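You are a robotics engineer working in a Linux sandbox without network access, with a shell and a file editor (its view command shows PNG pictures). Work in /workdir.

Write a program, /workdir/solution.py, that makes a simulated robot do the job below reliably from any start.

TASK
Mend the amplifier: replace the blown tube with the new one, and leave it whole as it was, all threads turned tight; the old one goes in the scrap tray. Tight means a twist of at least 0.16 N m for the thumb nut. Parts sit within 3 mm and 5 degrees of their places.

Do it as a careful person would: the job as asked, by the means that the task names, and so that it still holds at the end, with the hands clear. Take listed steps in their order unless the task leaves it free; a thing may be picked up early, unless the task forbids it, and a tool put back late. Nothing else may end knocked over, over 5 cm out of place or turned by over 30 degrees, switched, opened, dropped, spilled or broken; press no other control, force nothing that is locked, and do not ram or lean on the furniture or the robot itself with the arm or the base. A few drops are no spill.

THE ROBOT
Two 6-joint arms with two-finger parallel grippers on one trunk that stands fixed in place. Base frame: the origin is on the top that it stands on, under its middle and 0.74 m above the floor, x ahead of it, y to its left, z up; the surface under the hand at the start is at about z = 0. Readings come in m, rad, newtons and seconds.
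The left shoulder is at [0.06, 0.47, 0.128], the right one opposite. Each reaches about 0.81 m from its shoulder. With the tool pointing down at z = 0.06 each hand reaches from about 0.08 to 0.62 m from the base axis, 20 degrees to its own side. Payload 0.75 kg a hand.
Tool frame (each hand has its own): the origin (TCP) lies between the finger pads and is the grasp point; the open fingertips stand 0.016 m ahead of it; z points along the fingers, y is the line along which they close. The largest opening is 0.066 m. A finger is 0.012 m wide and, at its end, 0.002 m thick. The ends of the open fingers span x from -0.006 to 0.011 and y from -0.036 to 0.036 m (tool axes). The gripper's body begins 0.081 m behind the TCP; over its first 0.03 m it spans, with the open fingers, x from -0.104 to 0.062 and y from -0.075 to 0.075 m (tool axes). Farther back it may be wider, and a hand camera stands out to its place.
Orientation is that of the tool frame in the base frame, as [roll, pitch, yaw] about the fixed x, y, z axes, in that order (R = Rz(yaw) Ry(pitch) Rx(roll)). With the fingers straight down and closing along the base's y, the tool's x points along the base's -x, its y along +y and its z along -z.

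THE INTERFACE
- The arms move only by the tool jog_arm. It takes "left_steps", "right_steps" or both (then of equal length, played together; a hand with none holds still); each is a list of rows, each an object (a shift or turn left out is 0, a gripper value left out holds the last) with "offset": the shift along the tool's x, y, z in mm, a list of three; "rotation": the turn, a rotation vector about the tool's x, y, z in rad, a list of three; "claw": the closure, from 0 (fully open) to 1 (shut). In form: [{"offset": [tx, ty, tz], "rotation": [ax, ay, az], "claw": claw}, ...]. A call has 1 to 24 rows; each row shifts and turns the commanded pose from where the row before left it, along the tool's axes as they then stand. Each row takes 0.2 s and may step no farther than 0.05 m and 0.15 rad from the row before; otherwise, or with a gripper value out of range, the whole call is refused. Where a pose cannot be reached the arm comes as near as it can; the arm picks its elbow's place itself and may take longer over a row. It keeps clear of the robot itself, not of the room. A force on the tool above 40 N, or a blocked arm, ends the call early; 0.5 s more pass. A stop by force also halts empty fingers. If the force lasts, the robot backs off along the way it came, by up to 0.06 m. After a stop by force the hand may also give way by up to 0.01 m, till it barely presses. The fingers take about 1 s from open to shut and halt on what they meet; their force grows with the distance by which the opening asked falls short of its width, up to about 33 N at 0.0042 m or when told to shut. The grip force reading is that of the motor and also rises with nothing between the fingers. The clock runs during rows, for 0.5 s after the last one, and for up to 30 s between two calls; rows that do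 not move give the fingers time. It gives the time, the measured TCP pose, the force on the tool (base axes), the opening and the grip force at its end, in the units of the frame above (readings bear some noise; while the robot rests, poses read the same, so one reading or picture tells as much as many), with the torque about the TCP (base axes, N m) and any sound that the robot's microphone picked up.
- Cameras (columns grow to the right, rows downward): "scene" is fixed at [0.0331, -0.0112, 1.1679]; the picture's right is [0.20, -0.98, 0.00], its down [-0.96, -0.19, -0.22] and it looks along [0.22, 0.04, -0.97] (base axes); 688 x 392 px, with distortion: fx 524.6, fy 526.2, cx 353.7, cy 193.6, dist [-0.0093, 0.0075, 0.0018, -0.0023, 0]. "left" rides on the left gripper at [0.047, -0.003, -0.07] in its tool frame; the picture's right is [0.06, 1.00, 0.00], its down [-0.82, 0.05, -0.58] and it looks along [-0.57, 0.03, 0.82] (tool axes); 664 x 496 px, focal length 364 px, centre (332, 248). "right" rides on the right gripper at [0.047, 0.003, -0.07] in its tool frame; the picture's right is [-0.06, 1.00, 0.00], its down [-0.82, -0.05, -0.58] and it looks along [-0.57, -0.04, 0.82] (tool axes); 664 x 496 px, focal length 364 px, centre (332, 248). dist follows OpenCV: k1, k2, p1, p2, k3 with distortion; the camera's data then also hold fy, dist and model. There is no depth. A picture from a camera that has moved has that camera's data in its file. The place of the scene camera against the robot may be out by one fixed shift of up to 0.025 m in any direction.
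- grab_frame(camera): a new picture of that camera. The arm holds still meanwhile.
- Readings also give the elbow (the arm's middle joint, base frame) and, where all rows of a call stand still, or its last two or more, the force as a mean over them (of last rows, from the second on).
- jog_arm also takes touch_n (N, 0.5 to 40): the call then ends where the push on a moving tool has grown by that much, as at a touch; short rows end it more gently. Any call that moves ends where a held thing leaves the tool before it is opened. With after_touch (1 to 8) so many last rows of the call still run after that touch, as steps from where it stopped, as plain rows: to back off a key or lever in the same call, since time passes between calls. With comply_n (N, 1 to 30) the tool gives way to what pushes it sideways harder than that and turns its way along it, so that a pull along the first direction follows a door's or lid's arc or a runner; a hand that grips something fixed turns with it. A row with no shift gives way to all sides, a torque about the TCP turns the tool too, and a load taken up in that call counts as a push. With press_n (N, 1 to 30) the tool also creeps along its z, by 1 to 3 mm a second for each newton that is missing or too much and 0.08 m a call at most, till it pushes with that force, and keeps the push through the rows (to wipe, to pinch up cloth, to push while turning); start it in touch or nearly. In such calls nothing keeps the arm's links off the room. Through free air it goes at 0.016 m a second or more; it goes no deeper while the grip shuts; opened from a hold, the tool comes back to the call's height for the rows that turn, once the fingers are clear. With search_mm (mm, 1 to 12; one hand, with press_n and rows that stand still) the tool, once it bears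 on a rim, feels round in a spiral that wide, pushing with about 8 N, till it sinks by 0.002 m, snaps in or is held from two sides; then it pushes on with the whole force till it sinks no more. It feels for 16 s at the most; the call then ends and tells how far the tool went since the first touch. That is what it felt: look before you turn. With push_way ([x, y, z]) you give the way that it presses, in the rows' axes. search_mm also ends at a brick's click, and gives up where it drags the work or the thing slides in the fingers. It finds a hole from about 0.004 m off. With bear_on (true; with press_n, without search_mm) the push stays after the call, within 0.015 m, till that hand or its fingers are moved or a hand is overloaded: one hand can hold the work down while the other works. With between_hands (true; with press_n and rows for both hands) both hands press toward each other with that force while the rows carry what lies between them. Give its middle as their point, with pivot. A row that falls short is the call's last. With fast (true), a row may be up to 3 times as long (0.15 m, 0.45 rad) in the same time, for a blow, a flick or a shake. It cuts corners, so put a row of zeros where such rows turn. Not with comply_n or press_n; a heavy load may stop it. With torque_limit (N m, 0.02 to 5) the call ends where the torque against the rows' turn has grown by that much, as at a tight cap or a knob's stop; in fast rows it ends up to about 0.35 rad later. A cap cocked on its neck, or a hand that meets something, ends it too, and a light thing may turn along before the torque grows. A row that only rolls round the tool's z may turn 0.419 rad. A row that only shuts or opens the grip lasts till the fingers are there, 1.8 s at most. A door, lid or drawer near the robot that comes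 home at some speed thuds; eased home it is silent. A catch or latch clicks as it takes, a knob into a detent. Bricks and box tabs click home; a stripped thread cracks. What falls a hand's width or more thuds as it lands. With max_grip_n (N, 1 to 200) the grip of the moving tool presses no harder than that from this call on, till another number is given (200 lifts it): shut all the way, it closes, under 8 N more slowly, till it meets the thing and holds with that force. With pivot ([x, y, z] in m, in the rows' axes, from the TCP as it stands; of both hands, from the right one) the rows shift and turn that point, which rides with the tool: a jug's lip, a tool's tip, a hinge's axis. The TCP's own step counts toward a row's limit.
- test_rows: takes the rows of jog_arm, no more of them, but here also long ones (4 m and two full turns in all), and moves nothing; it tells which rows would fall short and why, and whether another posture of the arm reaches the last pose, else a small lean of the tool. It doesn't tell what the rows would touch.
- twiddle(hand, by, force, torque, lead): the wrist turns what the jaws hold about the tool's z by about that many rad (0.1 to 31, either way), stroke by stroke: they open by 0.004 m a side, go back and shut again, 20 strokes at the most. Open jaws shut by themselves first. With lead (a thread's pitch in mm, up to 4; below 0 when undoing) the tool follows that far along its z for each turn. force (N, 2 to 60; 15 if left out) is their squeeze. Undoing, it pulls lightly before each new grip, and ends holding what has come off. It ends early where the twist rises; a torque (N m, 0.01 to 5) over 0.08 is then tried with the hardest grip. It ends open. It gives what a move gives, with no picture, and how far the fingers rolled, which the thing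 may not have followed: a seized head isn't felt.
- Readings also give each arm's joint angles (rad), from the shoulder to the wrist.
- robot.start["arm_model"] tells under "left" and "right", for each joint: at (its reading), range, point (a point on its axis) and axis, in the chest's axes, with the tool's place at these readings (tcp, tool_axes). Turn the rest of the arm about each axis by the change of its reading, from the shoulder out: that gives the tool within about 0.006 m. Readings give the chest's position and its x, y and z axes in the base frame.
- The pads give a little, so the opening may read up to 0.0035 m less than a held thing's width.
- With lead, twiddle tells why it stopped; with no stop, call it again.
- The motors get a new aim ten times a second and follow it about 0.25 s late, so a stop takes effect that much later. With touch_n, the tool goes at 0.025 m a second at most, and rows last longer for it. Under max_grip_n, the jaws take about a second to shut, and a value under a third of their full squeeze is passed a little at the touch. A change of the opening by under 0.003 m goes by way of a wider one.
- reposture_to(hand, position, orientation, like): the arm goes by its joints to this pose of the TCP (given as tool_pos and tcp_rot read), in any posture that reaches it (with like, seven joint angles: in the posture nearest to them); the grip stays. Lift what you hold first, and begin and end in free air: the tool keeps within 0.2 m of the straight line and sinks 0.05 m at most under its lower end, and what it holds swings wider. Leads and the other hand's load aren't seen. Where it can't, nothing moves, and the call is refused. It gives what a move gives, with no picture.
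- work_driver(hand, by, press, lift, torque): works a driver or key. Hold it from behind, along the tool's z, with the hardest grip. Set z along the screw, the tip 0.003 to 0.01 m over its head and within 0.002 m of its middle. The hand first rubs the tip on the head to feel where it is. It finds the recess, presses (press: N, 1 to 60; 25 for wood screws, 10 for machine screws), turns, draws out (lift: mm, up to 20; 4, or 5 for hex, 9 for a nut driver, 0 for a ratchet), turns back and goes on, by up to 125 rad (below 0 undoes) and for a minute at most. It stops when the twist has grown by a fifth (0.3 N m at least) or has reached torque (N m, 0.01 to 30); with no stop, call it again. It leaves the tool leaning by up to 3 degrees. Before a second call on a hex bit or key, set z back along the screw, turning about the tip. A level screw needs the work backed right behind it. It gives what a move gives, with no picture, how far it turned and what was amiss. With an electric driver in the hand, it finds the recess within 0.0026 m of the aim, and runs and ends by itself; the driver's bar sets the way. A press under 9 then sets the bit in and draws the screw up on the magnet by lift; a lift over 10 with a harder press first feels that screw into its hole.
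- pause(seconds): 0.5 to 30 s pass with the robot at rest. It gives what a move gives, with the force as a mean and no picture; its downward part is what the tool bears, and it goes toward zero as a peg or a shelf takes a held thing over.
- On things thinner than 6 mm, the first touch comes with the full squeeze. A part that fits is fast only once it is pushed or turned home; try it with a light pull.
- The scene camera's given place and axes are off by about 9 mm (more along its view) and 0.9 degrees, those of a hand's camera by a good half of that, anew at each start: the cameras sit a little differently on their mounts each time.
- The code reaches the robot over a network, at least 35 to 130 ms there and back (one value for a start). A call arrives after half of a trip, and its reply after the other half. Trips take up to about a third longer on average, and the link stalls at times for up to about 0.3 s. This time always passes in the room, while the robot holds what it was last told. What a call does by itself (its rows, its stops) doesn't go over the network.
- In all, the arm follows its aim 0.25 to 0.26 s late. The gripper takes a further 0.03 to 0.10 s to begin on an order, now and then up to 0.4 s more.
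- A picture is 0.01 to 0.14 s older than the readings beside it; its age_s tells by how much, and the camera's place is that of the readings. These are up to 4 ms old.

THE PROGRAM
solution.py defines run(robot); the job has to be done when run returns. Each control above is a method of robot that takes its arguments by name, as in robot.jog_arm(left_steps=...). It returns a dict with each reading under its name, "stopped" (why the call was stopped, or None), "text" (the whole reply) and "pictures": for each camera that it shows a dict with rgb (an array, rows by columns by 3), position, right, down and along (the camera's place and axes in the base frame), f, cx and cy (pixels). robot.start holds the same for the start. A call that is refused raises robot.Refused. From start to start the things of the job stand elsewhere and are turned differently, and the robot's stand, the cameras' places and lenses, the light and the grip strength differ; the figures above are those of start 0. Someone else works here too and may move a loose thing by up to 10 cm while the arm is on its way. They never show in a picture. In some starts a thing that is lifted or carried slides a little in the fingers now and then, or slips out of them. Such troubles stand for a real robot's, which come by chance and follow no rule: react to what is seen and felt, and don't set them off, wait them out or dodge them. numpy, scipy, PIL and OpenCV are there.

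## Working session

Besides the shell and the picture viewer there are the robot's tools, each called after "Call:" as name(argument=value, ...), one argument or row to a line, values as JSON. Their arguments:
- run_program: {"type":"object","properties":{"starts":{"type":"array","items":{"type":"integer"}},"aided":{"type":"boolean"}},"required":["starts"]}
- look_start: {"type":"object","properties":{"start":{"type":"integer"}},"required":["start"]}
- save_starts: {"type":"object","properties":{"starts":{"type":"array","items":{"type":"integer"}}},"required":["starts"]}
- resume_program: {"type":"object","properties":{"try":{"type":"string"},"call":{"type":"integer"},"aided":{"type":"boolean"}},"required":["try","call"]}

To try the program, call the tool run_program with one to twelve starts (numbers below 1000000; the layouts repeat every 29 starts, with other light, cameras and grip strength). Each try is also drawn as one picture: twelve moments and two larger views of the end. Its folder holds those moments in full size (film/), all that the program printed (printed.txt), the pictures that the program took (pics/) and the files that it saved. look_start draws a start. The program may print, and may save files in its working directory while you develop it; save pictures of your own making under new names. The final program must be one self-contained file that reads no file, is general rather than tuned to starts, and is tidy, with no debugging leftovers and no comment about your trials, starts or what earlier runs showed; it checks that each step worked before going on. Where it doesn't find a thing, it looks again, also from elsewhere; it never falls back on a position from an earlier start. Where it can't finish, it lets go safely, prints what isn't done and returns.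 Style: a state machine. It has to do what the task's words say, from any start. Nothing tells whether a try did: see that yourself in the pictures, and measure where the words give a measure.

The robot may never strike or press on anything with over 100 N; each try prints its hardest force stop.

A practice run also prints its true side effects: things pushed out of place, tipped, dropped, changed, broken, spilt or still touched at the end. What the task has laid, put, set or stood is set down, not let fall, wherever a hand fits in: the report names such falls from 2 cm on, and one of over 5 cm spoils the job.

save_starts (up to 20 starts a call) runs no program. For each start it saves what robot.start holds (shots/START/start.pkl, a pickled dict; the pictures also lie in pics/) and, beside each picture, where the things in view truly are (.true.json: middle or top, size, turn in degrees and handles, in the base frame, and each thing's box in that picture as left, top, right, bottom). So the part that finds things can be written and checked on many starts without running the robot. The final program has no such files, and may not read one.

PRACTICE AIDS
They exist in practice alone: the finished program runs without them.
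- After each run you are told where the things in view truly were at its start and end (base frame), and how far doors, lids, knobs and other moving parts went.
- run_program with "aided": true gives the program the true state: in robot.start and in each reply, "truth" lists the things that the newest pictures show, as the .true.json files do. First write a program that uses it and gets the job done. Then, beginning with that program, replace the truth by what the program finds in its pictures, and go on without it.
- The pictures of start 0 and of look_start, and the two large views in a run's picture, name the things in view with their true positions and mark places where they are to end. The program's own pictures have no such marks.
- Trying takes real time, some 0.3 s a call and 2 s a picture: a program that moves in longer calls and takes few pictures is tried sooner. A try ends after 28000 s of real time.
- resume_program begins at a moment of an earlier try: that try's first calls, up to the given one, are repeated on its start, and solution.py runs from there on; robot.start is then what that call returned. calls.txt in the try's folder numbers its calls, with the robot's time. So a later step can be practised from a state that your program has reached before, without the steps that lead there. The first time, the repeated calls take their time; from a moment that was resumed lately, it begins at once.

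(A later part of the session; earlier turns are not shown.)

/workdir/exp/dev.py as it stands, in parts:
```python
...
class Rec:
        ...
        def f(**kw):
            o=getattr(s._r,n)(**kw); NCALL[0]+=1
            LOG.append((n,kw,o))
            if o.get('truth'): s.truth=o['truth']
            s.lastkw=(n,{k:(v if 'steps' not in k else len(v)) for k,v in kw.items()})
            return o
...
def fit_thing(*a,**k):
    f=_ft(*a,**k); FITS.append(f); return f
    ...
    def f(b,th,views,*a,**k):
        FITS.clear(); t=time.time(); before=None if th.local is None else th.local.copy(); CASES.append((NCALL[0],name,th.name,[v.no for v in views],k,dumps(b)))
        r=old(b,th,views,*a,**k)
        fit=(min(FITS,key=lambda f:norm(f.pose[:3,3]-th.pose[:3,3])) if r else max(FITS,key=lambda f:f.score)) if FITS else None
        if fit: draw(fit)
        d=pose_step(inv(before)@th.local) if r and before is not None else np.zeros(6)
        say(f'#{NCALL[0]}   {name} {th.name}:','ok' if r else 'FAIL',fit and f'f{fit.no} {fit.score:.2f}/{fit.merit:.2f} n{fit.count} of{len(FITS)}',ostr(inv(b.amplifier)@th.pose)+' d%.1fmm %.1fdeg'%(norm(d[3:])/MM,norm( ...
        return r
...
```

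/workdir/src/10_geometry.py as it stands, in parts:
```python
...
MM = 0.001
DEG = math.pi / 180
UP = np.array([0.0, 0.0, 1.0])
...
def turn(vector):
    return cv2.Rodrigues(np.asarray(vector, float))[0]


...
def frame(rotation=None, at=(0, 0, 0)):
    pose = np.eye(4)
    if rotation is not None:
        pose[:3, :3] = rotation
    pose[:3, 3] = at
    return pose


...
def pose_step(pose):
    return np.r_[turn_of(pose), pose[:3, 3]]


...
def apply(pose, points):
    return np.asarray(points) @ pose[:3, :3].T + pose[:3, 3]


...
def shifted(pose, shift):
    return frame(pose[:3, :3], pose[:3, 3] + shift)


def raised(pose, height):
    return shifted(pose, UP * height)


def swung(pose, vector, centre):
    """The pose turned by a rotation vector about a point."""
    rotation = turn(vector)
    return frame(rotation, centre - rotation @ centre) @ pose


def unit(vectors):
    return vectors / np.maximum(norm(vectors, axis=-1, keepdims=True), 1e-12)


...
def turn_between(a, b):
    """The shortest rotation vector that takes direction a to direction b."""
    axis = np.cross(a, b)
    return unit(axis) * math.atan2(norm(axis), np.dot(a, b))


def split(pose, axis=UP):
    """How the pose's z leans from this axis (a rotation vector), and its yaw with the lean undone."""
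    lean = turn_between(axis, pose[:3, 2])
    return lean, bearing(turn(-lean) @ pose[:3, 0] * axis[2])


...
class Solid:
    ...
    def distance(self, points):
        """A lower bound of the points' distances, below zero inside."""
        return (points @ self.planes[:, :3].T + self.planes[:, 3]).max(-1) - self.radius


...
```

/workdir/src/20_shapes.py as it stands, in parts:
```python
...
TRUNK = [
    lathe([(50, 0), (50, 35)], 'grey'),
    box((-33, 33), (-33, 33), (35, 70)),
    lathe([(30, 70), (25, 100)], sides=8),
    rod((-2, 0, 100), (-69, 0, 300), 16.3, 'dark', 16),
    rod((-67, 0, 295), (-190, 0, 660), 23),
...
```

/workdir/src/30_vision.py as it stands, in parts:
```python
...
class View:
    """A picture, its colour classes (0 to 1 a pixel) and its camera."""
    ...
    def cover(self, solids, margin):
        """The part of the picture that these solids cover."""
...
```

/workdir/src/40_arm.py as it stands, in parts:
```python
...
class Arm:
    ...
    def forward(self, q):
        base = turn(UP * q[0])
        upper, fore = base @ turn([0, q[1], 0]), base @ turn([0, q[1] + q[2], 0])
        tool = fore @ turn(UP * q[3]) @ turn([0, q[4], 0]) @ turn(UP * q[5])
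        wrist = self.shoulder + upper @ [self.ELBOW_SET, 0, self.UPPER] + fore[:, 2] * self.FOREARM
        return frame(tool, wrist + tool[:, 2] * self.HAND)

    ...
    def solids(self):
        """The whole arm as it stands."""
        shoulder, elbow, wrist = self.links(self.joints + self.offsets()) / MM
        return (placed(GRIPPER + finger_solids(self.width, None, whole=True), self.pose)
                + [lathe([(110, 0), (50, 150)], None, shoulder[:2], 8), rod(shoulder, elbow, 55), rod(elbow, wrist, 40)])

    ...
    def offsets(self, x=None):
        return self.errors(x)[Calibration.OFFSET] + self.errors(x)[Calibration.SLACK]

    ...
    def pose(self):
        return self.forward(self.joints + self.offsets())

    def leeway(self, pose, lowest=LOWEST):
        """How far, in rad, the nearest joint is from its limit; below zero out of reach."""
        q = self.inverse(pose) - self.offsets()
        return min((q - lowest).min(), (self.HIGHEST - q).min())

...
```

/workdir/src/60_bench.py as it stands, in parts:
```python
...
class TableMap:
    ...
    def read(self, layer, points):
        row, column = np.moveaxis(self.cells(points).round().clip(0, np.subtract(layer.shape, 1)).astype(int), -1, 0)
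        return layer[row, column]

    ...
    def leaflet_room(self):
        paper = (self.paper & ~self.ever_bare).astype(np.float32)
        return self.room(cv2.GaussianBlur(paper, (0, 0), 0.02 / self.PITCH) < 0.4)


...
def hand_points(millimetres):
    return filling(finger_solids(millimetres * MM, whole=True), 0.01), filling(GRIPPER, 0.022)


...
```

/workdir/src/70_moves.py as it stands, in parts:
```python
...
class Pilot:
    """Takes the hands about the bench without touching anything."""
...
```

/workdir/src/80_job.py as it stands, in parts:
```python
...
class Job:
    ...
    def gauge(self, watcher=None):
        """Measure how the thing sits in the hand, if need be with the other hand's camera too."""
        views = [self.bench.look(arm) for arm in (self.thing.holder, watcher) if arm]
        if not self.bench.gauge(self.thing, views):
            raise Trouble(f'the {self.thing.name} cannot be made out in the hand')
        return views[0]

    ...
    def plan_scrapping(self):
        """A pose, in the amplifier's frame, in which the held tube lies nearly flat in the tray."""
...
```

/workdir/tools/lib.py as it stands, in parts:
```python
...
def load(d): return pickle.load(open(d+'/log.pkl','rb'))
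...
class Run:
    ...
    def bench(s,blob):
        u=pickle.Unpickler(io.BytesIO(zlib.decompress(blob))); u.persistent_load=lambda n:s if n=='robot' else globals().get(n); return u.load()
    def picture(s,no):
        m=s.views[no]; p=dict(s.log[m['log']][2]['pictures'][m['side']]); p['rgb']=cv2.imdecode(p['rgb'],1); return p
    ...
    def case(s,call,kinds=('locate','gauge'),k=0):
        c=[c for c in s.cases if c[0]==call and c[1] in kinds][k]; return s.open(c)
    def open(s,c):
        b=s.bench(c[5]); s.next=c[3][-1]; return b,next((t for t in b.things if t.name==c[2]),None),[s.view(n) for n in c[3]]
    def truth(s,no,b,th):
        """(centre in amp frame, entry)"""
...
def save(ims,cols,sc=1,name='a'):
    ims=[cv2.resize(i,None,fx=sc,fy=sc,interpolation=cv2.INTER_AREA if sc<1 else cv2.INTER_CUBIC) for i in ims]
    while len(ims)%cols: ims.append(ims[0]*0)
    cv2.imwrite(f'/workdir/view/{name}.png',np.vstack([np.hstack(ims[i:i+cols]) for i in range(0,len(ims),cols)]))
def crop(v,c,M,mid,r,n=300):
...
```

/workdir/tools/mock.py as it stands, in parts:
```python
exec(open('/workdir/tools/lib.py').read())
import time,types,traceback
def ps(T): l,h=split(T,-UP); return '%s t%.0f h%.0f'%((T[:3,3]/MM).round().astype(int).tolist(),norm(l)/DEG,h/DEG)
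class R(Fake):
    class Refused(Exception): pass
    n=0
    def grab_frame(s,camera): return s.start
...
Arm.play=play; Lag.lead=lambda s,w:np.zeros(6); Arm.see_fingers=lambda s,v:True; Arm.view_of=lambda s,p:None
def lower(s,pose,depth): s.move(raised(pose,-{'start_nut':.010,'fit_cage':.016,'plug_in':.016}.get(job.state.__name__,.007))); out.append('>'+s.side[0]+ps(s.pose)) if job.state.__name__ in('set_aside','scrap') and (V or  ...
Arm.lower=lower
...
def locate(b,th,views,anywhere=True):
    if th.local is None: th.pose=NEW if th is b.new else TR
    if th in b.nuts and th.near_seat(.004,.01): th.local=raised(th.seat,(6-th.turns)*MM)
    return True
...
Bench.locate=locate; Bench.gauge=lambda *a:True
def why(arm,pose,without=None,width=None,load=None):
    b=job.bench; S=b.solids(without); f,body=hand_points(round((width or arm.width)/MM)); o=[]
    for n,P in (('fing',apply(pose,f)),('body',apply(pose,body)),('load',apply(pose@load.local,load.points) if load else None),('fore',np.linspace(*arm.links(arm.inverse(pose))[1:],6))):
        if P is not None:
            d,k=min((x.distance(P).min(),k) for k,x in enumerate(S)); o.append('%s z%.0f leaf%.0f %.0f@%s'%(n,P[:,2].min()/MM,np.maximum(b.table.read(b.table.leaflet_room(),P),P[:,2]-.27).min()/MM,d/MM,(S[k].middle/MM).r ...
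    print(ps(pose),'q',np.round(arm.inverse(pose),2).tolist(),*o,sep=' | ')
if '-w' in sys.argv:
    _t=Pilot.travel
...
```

View /workdir/view/a.png

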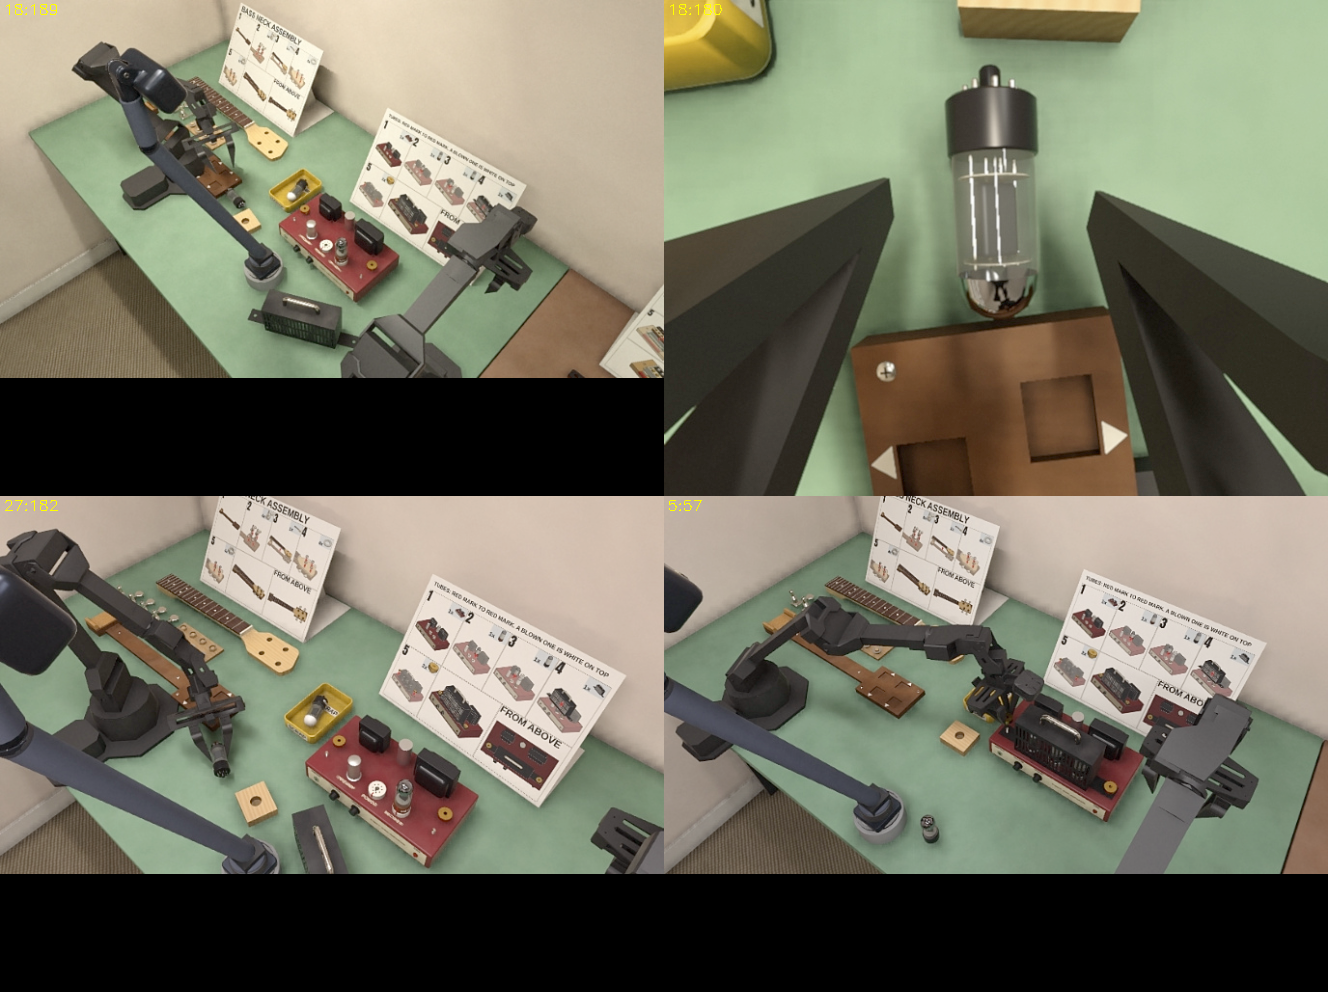

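```bash
cd /workdir; python3 - <<'EOF'
s=open('/workdir/tools/mock.py').read()
i=s.index('def why('); j=s.index("if '-w' in"); w=s[i:j]; s=s[:i]+s[j:]
i=s.index('def ps('); j=s.index('class R('); w=s[i:j]+w.replace('b=job.bench; ','b=B or job.bench; ').replace('load=None):','load=None,B=None):'); s=s[:i]+s[j:]
open('/workdir/tools/mock.py','w').write(s)
open('/workdir/tools/lib.py','a').write('\n'+w+'''
def tmap(b):
    t=b.table; m=np.zeros((*t.bare.shape,3),np.uint8); m[t.ever_bare]=(0,70,0); m[t.bare]=(0,170,0); m[t.leaflet_room()<1e-4]=(255,255,255); m[t.cover(b.solids())]+=np.uint8((0,0,150))
    return m[::-1,::-1]
''')
EOF
cat > /tmp/t.py <<'EOF'
exec(open('/workdir/tools/lib.py').read())
ims=[]
for s in (4,5,27,8,18,10):
    r=Run(f'021_start{s}'); S=[x for x in r.snaps if x[1]=='set_aside']; job=r.bench(S[2][2])[3]; ims.append(tmap(job.bench))
save(ims,2)
for s,c in((18,185),(10,206)):
    r=Run(f'021_start{s}'); job=r.bench([x for x in r.snaps if x[0]==c][0][2])[3]; arm=job.bench.left if s==18 else job.bench.right
    p=arm.forward(arm.joints); why(arm,p,job.bench.new); f,body=hand_points(46); P=apply(p,np.vstack([f,body]))
    print([round(x.distance(P).min()/MM) for x in arm.solids()[-3:-1]+TRUNK])
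r=Run('021_start4'); job=r.bench([x for x in r.snaps if x[0]==160][0][2])[3]; b=job.bench; arm=b.right
print(b.tray.pose[:3,3]/MM,pose_step(b.old.local)/np.repeat([DEG,MM],3),arm.offsets()/DEG)
_a=Pilot.allows; n=[0]
def al(s,arm,pose,room):
    l,h=split(pose,-UP)
    if 48<norm(l)/DEG<56 and abs(h)<.6 and n[0]<8 and np.random.rand()<.3: why(arm,pose,b.old,.046,b.old); print('   ',arm.leeway(pose),arm.leeway(raised(pose,.015))); n[0]+=1
    return _a(s,arm,pose,room)
Pilot.allows=al
try: job.plan_scrapping()
except Trouble as e: print(e)
EOF
python3 /tmp/t.py; W=150 tools/seg 021_start4 152 160
```

```text
[99, 276, 70] t32 h75 | q | [-1.08, -0.75, 2.84, -0.51, 0.62, -2.04] | fing z55 leaf246 57@[175. 153.  17.] | body z99 leaf213 112@[175. 153.  17.] | fore z239 leaf284 208@[175. 153.  17.]
[-5, 12, 224, 222, 239, 254, 255]
[7, 105, 66] t3 h168 | q | [1.68, 0.91, 0.65, -0.05, 1.56, -1.25] | fing z50 leaf351 25@[ 0.  0. 53.] | body z137 leaf314 15@[-36.  -0. 200.] | fore z264 leaf337 50@[-36.  -0. 200.]
[390, 144, 28, 25, 28, 15, 46]
[339.9 158.8  -2.2] [ -2.7 179.8   1.3   1.7  -1.   66.5] [-0.8 -1.1  0.8  5.  -2.7  0.7]
[323, 159, 49] t54 h1 | q | [1.41, 1.31, 0.2, -0.92, 1.46, 1.41] | fing z33 leaf93 14@[340. 116.  14.] | body z41 leaf123 13@[289. -76.  33.] | load z2 leaf53 24@[340. 116.  14.] | fore z147 leaf270 18@[ 136. -231.  113.]
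    -0.31720343082750313 -0.31720343082750335
[324, 163, 49] t54 h-14 | q | [1.41, 1.32, 0.2, -0.94, 1.67, 1.57] | fing z33 leaf97 12@[340. 201.  14.] | body z41 leaf129 33@[273. 158.  14.] | load z2 leaf53 18@[340. 116.  14.] | fore z146 leaf273 16@[ 136. -231.  113.]
    -0.3172034308275029 -0.31720343082750313
[313, 159, 49] t54 h1 | q | [1.42, 1.31, 0.2, -0.92, 1.47, 1.42] | fing z33 leaf103 14@[340. 116.  14.] | body z41 leaf133 13@[289. -76.  33.] | load z2 leaf63 18@[273. 158.  14.] | fore z147 leaf271 18@[ 136. -231.  113.]
    -0.31720343082750335 -0.31720343082750313
[324, 163, 51] t51 h-14 | q | [1.4, 1.3, 0.2, -0.89, 1.67, 1.56] | fing z35 leaf95 12@[340. 201.  14.] | body z48 leaf121 32@[273. 158.  14.] | load z2 leaf53 18@[340. 116.  14.] | fore z150 leaf265 21@[ 136. -231.  113.]
    -0.31720343082750313 -0.31720343082750313
[314, 166, 49] t54 h-14 | q | [1.43, 1.32, 0.2, -0.94, 1.68, 1.58] | fing z33 leaf106 10@[340. 201.  14.] | body z41 leaf139 34@[273. 158.  14.] | load z2 leaf62 17@[340. 201.  14.] | fore z146 leaf268 18@[ 136. -231.  113.]
    -0.3172034308275029 -0.31720343082750313
[334, 159, 51] t51 h1 | q | [1.38, 1.3, 0.2, -0.86, 1.46, 1.38] | fing z35 leaf83 14@[340. 201.  14.] | body z48 leaf106 20@[289. -76.  33.] | load z2 leaf43 16@[408. 160.  13.] | fore z152 leaf255 23@[ 136. -231.  113.]
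    -0.3172034308275029 -0.31720343082750313
[314, 159, 52] t51 h1 | q | [1.41, 1.3, 0.2, -0.87, 1.48, 1.4] | fing z35 leaf103 14@[340. 201.  14.] | body z48 leaf125 20@[289. -76.  33.] | load z2 leaf63 21@[273. 158.  14.] | fore z152 leaf273 23@[ 136. -231.  113.]
    -0.3172034308275029 -0.31720343082750335
[326, 167, 51] t51 h-29 | q | [1.39, 1.31, 0.2, -0.87, 1.86, 1.73] | fing z35 leaf90 12@[340. 201.  14.] | body z48 leaf114 23@[273. 158.  14.] | load z2 leaf55 13@[340. 116.  14.] | fore z149 leaf257 20@[ 136. -231.  113.]
    -0.31720343082750335 -0.31720343082750313
the hand cannot get into the scrap tray
#152   f68 look/align 0.79 n168 chi1.3
#152   gauge blown tube: ok f69 0.75/0.39 n56 of1 [-1.4 -2.0 82.1][-1.4 1.1] yaw -0.4 d1.3mm 1.9deg TRUE-est[0.6 -0.1 -1.1] yaw 0 tilt 1
=== #152 scrap blown tube
#153   f70 overview/align 0.74 n102 chi0.3
#153   locate scrap tray: FAIL f71 0.80/0.50 n8 of1 
#153   locate new tube: ok f72 0.47/0.54 n14 of1 [-248.8 300.6 0.7][0.0 0.1] yaw -0.6 d2.2mm 0.1deg unmarked TRUE-est[93.7 -187.6 -28.7] yaw 84 tilt 9
#154 t348 r 5 | [249.6 -76.1 199.5][-0.3 0.3] hd 2.3 F[-0 -1 -2] Tz-0.02 w27.7
#155 t351 r 12 | [323.3 156.0 204.4][21.9 -55.6] hd 13.2 F[-2 -7 -2] Tz0.05 w27.7
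#156 t353 r 6 | [323.0 155.1 105.0][15.5 -51.8] hd 16.5 F[1 7 0] Tz-0.07 w27.7
#157 t357 l 14 | [326.3 234.2 178.6][-14.3 -2.4] hd -80.4 F[-2 1 -2] Tz-0.01 w34.3
#158 t358 l 1 | [325.9 233.4 178.8][-14.6 -2.2] hd -80.4 F[-1 0 -1] Tz-0.04 w65.9
#159   f73 look/align 0.84 n16 chi0.8
#159   locate scrap tray: ok f74 0.85/0.76 n67 of1 [93.3 234.5 -2.2][-0.3 0.3] yaw -0.1 d3.3mm 0.4deg TRUE-est[2.7 0.4 2.4] yaw 0 tilt 0
#160   f75 look/align 0.00 n0 chi0.0
#160   gauge blown tube: ok f76 0.77/0.21 n66 of1 [127.0 245.0 65.1][14.1 -52.5] yaw 13.7 d0.7mm 0.8deg TRUE-est[-1.5 -2.7 -0.7] yaw 14 tilt 54
!!! TROUBLE the hand cannot get into the scrap tray
=== #160 recover blown tube
```

View /workdir/view/a.png

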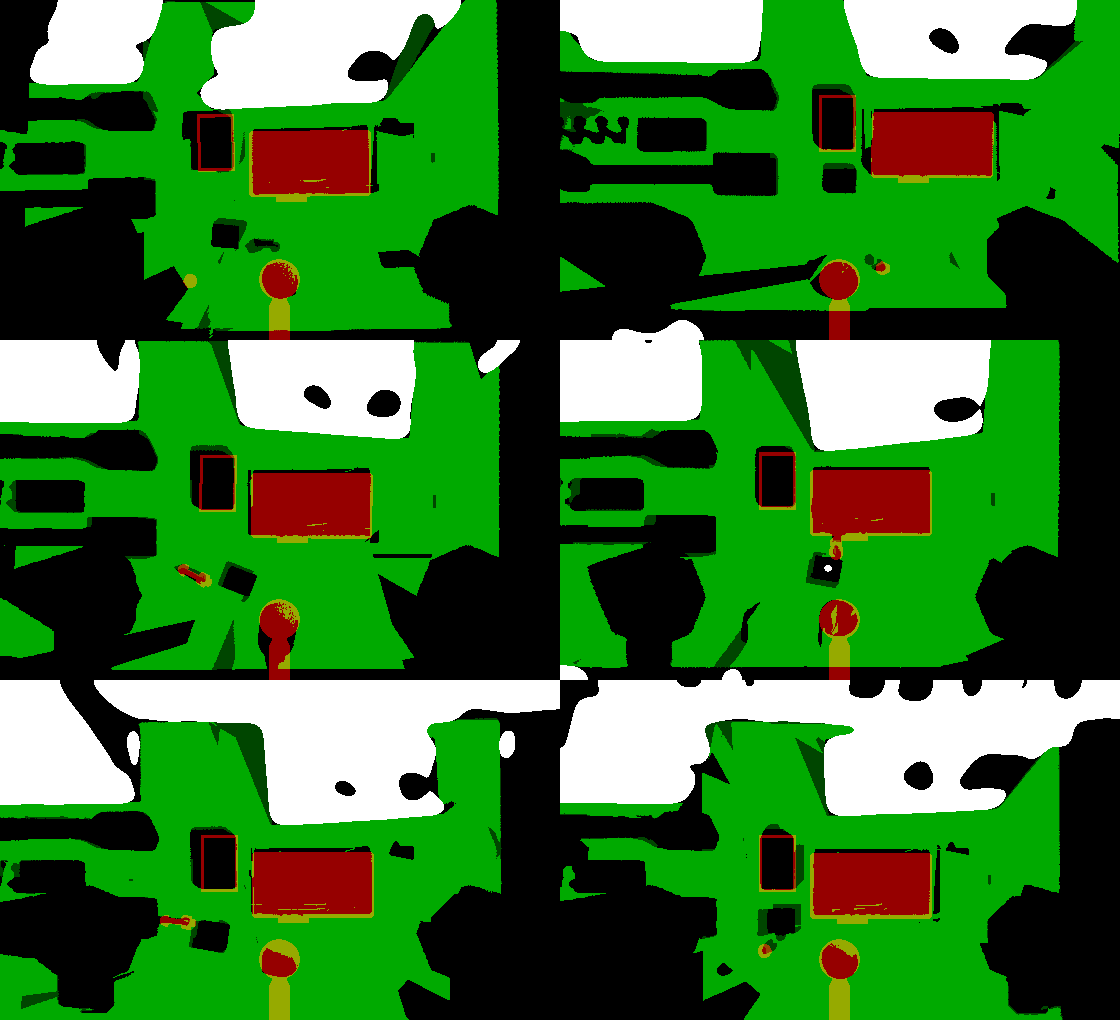

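```bash
cd /workdir; cat > tools/crops.py <<'EOF'
# crops.py RUN call ... : replays locate/gauge and crops
exec(open('/workdir/tools/lib.py').read())
ims=[]
for a in sys.argv[1:]:
    if 'start' in a: r=Run(a); continue
    b,th,V=r.case(int(a),k=-1); ok=(b.gauge(th,V) if th.holder else b.locate(th,V)); t,e=r.truth(V[-1].no,b,th)
    print(r.name,a,ok,'tilt %.1f'%(norm(split(th.pose)[0])/DEG),e and (e['tilt'],(t-apply(inv(b.amplifier),th.centre))/MM))
    for v in V[-2:]: ims.append(crop(v,inv(th.pose)@v.pose,th.solids,th.middle,1.25*norm(th.points-th.middle,axis=1).max(),300))
save(ims,4)
EOF
python3 tools/crops.py 021_start8 174 178 183 192 198 021_start27 167 173 181 021_start18 173 180 192
```

```text
021_start8 174 True tilt 28.6 (35, array([ 1.9,  1.2, -2.8]))
021_start8 178 True tilt 29.1 (35, array([ 1.8, -0.9, -1.3]))
021_start8 183 True tilt 28.0 (35, array([ 2.4, -1. , -1.8]))
021_start8 192 True tilt 28.2 (35, array([ 2.1, -0.6, -1.1]))
021_start8 198 True tilt 0.7 (6, array([ 2.3, -0.1, -1.5]))
021_start27 167 True tilt 87.4 (92, array([ 2.4,  2.9, -3.1]))
021_start27 173 True tilt 96.7 (92, array([0.3, 1.4, 5.7]))
021_start27 181 True tilt 97.1 (91, array([0. , 1.4, 3.1]))
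021_start18 173 True tilt 95.7 (92, array([0.8, 2.5, 4.1]))
021_start18 180 True tilt 94.0 (92, array([-0.9, -0.5,  1. ]))
021_start18 192 True tilt 92.7 (92, array([-1.8, -2.1,  0. ]))
```

View /workdir/view/a.png

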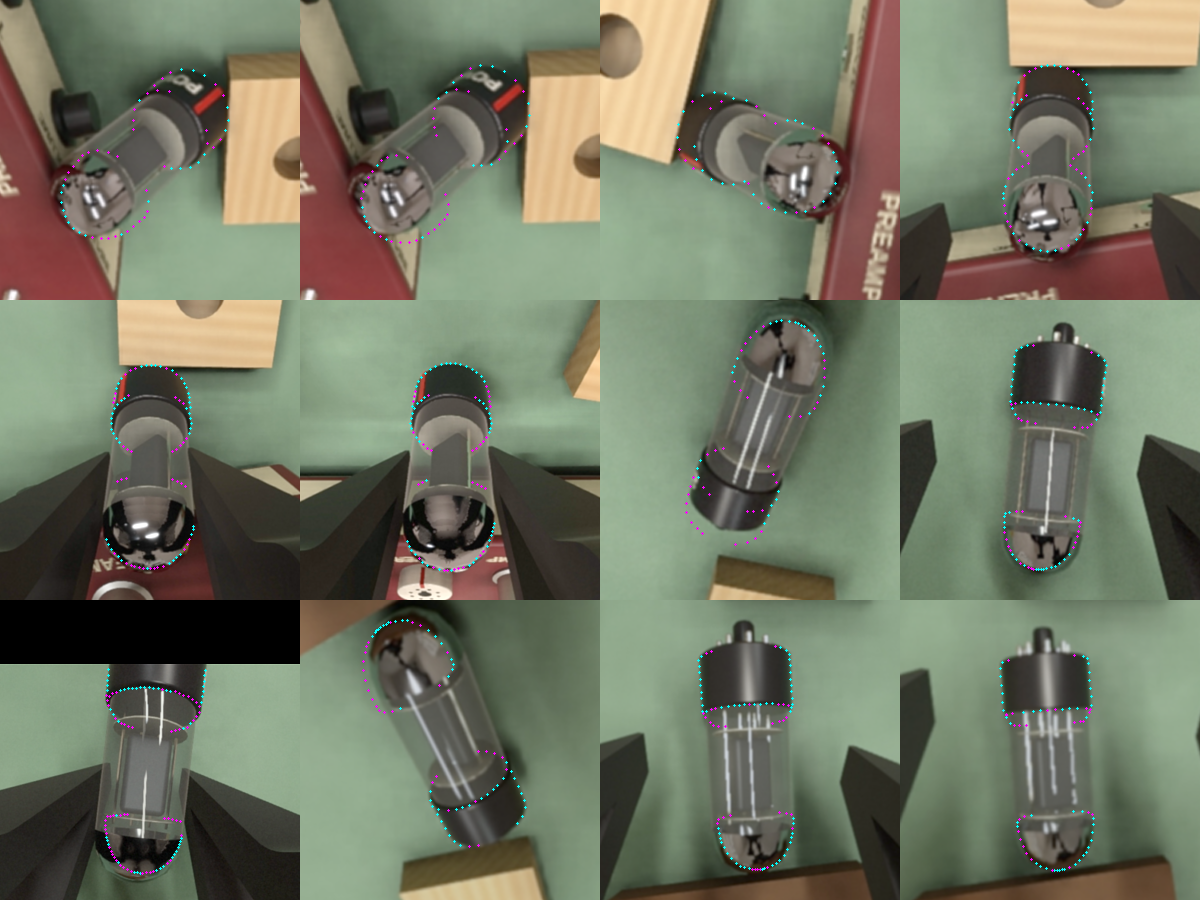

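```bash
cd /workdir; cat > tools/t23.py <<'EOF'
exec(open('/workdir/tools/lib.py').read())
if not os.path.exists('/tmp/tubes.pkl'):
    C=[]
    for g in sorted(glob.glob('/workdir/runs/02*')):
        r=Run(g); n=collections.Counter()
        for c in r.cases:
            if c[1] in('gauge','locate') and 'new' in c[2] and len(c[3])==1 and r.views[c[3][0]]['side']!='scene':
                b,th,V=r.open(c); t,e=r.truth(c[3][0],b,th); key=(c[1],e and e['tilt']>20,t is not None and norm(t[:2])<.02); n[key]+=1
                if t is None or n[key]>2: continue
                (b.gauge(th,V) if th.holder else b.locate(th,V,False))
                rot=th.pose[:3,:3]; lean,yaw=split(th.pose)
                if e['tilt']>20: lean=unit(lean)*e['tilt']*DEG
                elif e['tilt']<1.6: lean=lean*0
                else: continue
                rot=turn(lean)@turn(UP*yaw); pose=frame(rot,apply(b.amplifier,t)-rot[:,2]*.043)
                if norm(apply(pose,th.middle)-th.centre)>.01: continue
                C.append((r.name[9:]+':%d'%c[0],r.picture(c[3][0]),V[0].pose,V[0].hidden,pose,th.holder and th.holder.pose,e['tilt']))
    pickle.dump(C,open('/tmp/tubes.pkl','wb'))
C=[]
for n,p,cam,hid,pose,hand,tilt in pickle.load(open('/tmp/tubes.pkl','rb')):
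    v=View(p); v.pose,v.hidden=cam,hid; v.maps={k:v.maps[k].astype(np.float32) for k in('black','grey','light','dark')}; C.append((n,v,pose,hand,tilt))
print(len(C))
def test(name,S):
    E=collections.defaultdict(list); rng=np.random.default_rng(1)
    for n,v,pose,hand,tilt in C:
        if hand is not None:
            g=swung(pose,hand[:3,1]*rng.choice([-5,5])*DEG,apply(pose,(0,0,.03))); f=fit_thing([v],S,g,(2,4,2),(2.5,.7,2.5),(),hand); k='held'
        else:
            g=shifted(swung(pose,rng.normal(0,3*DEG,3),apply(pose,(0,0,.03))),rng.normal(0,2*MM,3)*[1,1,.3]); f=fit_thing([v],S,g,(6,6,8),(4,4,2)); k='free'
        E[k+' tilted'*(tilt>20)].append((norm(turn_between(f.pose[:3,2],pose[:3,2]))/DEG,norm((apply(f.pose,(0,0,.02))-apply(pose,(0,0,.02)))[:2])/MM,f.score))
    print(name,*[f'| {k} n{len(e)} tilt {np.mean(e,0)[0]:.1f}/{np.max(e,0)[0]:.1f} xy {np.mean(e,0)[1]:.1f}/{np.max(e,0)[1]:.1f} s {np.mean(e,0)[2]:.2f}/{np.min(e,0)[2]:.2f}' for k,e in sorted(E.items())])
exec(os.environ['X'])
EOF
X="
ims=[]
S=NEW_TUBE[:4]+[lathe([(12.3,39),(12.3,39.2)],'light')]
for n,v,pose,hand,tilt in [c for c in C if c[4]>20][:8]+[c for c in C if c[4]<20][::8][:7]:
    f=fit_thing([v],S[:3],pose,(.3,.3,.3),(2,2,1)); ims.append(crop(v,inv(f.pose)@v.pose,S+NEW_TUBE[4:],(0,0,.043),.048,280))
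save(ims,5)
test('now',NEW_TUBE); test('base',NEW_TUBE[:4]); test('base+mica',S); test('all',S+NEW_TUBE[4:])
" python3 tools/t23.py
```

```text
56
now | free n23 tilt 1.3/5.9 xy 1.6/5.4 s 0.65/0.49 | free tilted n6 tilt 4.8/7.7 xy 1.6/3.2 s 0.54/0.42 | held n25 tilt 1.3/3.9 xy 1.2/2.8 s 0.66/0.37 | held tilted n2 tilt 2.6/3.0 xy 1.4/2.2 s 0.42/0.40
base | free n23 tilt 3.9/7.8 xy 1.6/6.5 s 0.61/0.45 | free tilted n6 tilt 3.4/4.6 xy 1.7/5.1 s 0.66/0.55 | held n25 tilt 3.1/7.5 xy 1.3/3.1 s 0.63/0.44 | held tilted n2 tilt 4.0/4.2 xy 0.9/1.6 s 0.53/0.53
base+mica | free n23 tilt 3.4/6.8 xy 1.5/5.2 s 0.59/0.46 | free tilted n6 tilt 3.9/5.6 xy 1.1/1.3 s 0.55/0.42 | held n25 tilt 3.1/7.5 xy 1.5/5.3 s 0.64/0.41 | held tilted n2 tilt 4.0/5.1 xy 1.3/1.8 s 0.56/0.44
all | free n23 tilt 1.4/4.5 xy 1.6/3.6 s 0.64/0.49 | free tilted n6 tilt 3.3/6.0 xy 2.0/4.1 s 0.50/0.39 | held n25 tilt 1.4/6.8 xy 1.3/4.0 s 0.66/0.45 | held tilted n2 tilt 3.3/5.8 xy 1.8/2.0 s 0.43/0.38
```

View /workdir/view/a.png

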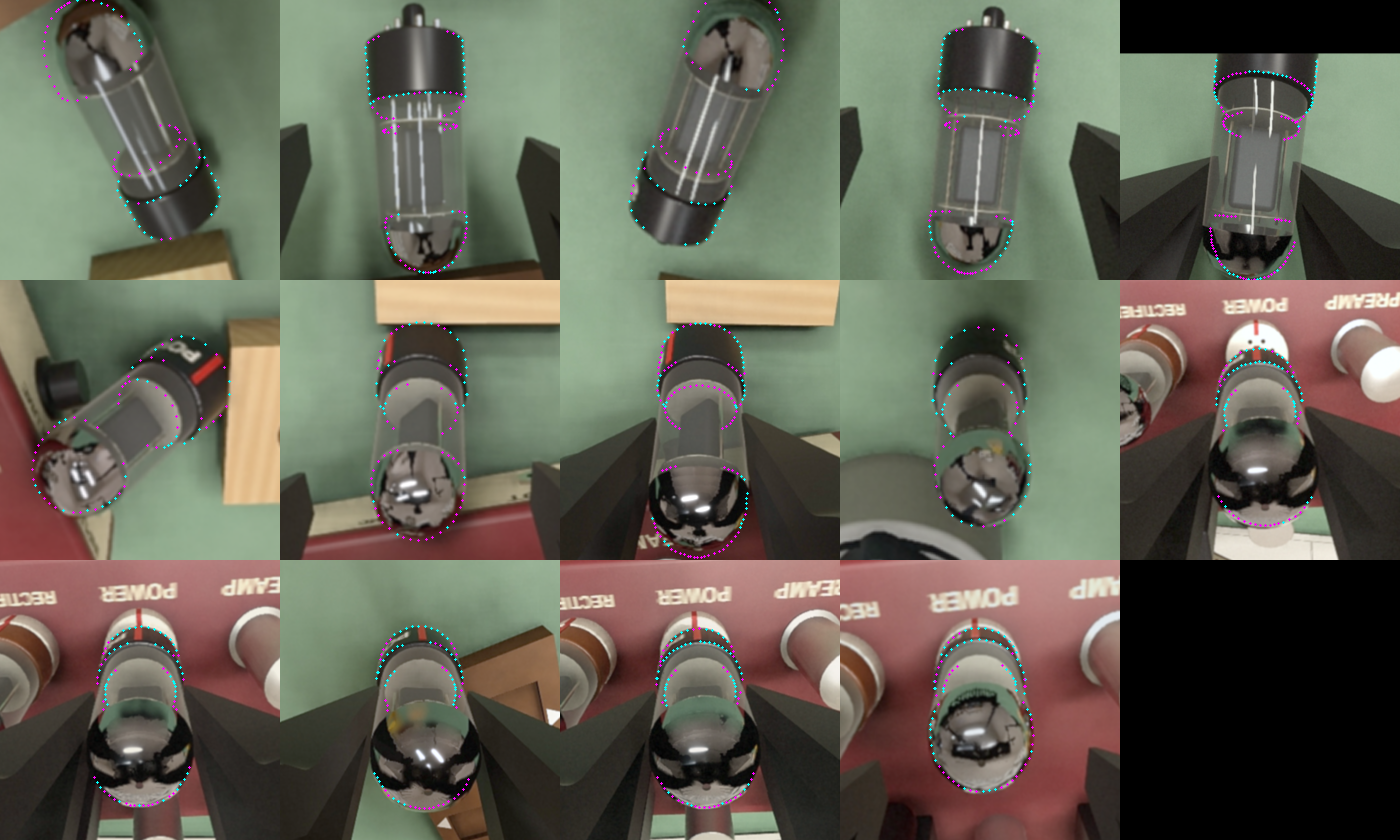

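```bash
cd /workdir; X="
M=[lathe([(12.9,36.5),(12.9,36.7)],'light')]
test('mica',NEW_TUBE+M)
G=[lathe(np.vstack([[(14,34)],BALL*(14,1)]),'grey')]
test('glass',NEW_TUBE[:3]+G)
test('no cone',NEW_TUBE[:2]+NEW_TUBE[3:])
test('dark',[NEW_TUBE[0],lathe([(15.95, 12), (15.95, 30)], 'dark')]+NEW_TUBE[2:])
test('dark nocone',[NEW_TUBE[0],lathe([(15.95, 12), (15.95, 30)], 'dark')]+NEW_TUBE[3:])
" python3 tools/t23.py
```

```text
56
mica | free n23 tilt 1.3/4.5 xy 1.5/4.7 s 0.64/0.43 | free tilted n6 tilt 4.4/5.9 xy 1.9/4.6 s 0.48/0.38 | held n25 tilt 1.7/4.2 xy 1.3/2.8 s 0.63/0.51 | held tilted n2 tilt 3.7/4.3 xy 1.0/1.5 s 0.50/0.48
glass | free n23 tilt 1.5/4.7 xy 1.8/4.6 s 0.65/0.49 | free tilted n6 tilt 5.2/7.2 xy 1.6/2.9 s 0.63/0.59 | held n25 tilt 1.3/4.8 xy 1.2/2.8 s 0.70/0.44 | held tilted n2 tilt 3.3/6.3 xy 1.3/2.2 s 0.47/0.45
no cone | free n23 tilt 2.7/20.3 xy 1.8/10.9 s 0.58/0.42 | free tilted n6 tilt 5.3/7.8 xy 2.6/4.1 s 0.53/0.42 | held n25 tilt 2.8/5.5 xy 1.4/3.1 s 0.58/0.40 | held tilted n2 tilt 4.8/5.9 xy 1.0/1.4 s 0.45/0.43
dark | free n23 tilt 1.0/3.0 xy 1.2/3.6 s 0.65/0.43 | free tilted n6 tilt 3.6/5.4 xy 2.0/3.2 s 0.56/0.46 | held n25 tilt 1.1/2.5 xy 1.2/2.8 s 0.67/0.47 | held tilted n2 tilt 2.2/3.2 xy 2.0/3.3 s 0.47/0.46
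dark nocone | free n23 tilt 2.1/11.0 xy 1.5/4.6 s 0.63/0.41 | free tilted n6 tilt 5.4/7.9 xy 2.2/4.2 s 0.55/0.43 | held n25 tilt 3.2/6.7 xy 1.7/5.2 s 0.59/0.37 | held tilted n2 tilt 2.8/4.9 xy 1.1/1.7 s 0.52/0.50
```

```bash
cd /workdir && wc -l src/*
```

```text
  203 src/10_geometry.py
   83 src/20_shapes.py
  262 src/30_vision.py
  293 src/40_arm.py
  182 src/50_things.py
  238 src/60_bench.py
   87 src/70_moves.py
  479 src/80_job.py
 1827 total
```

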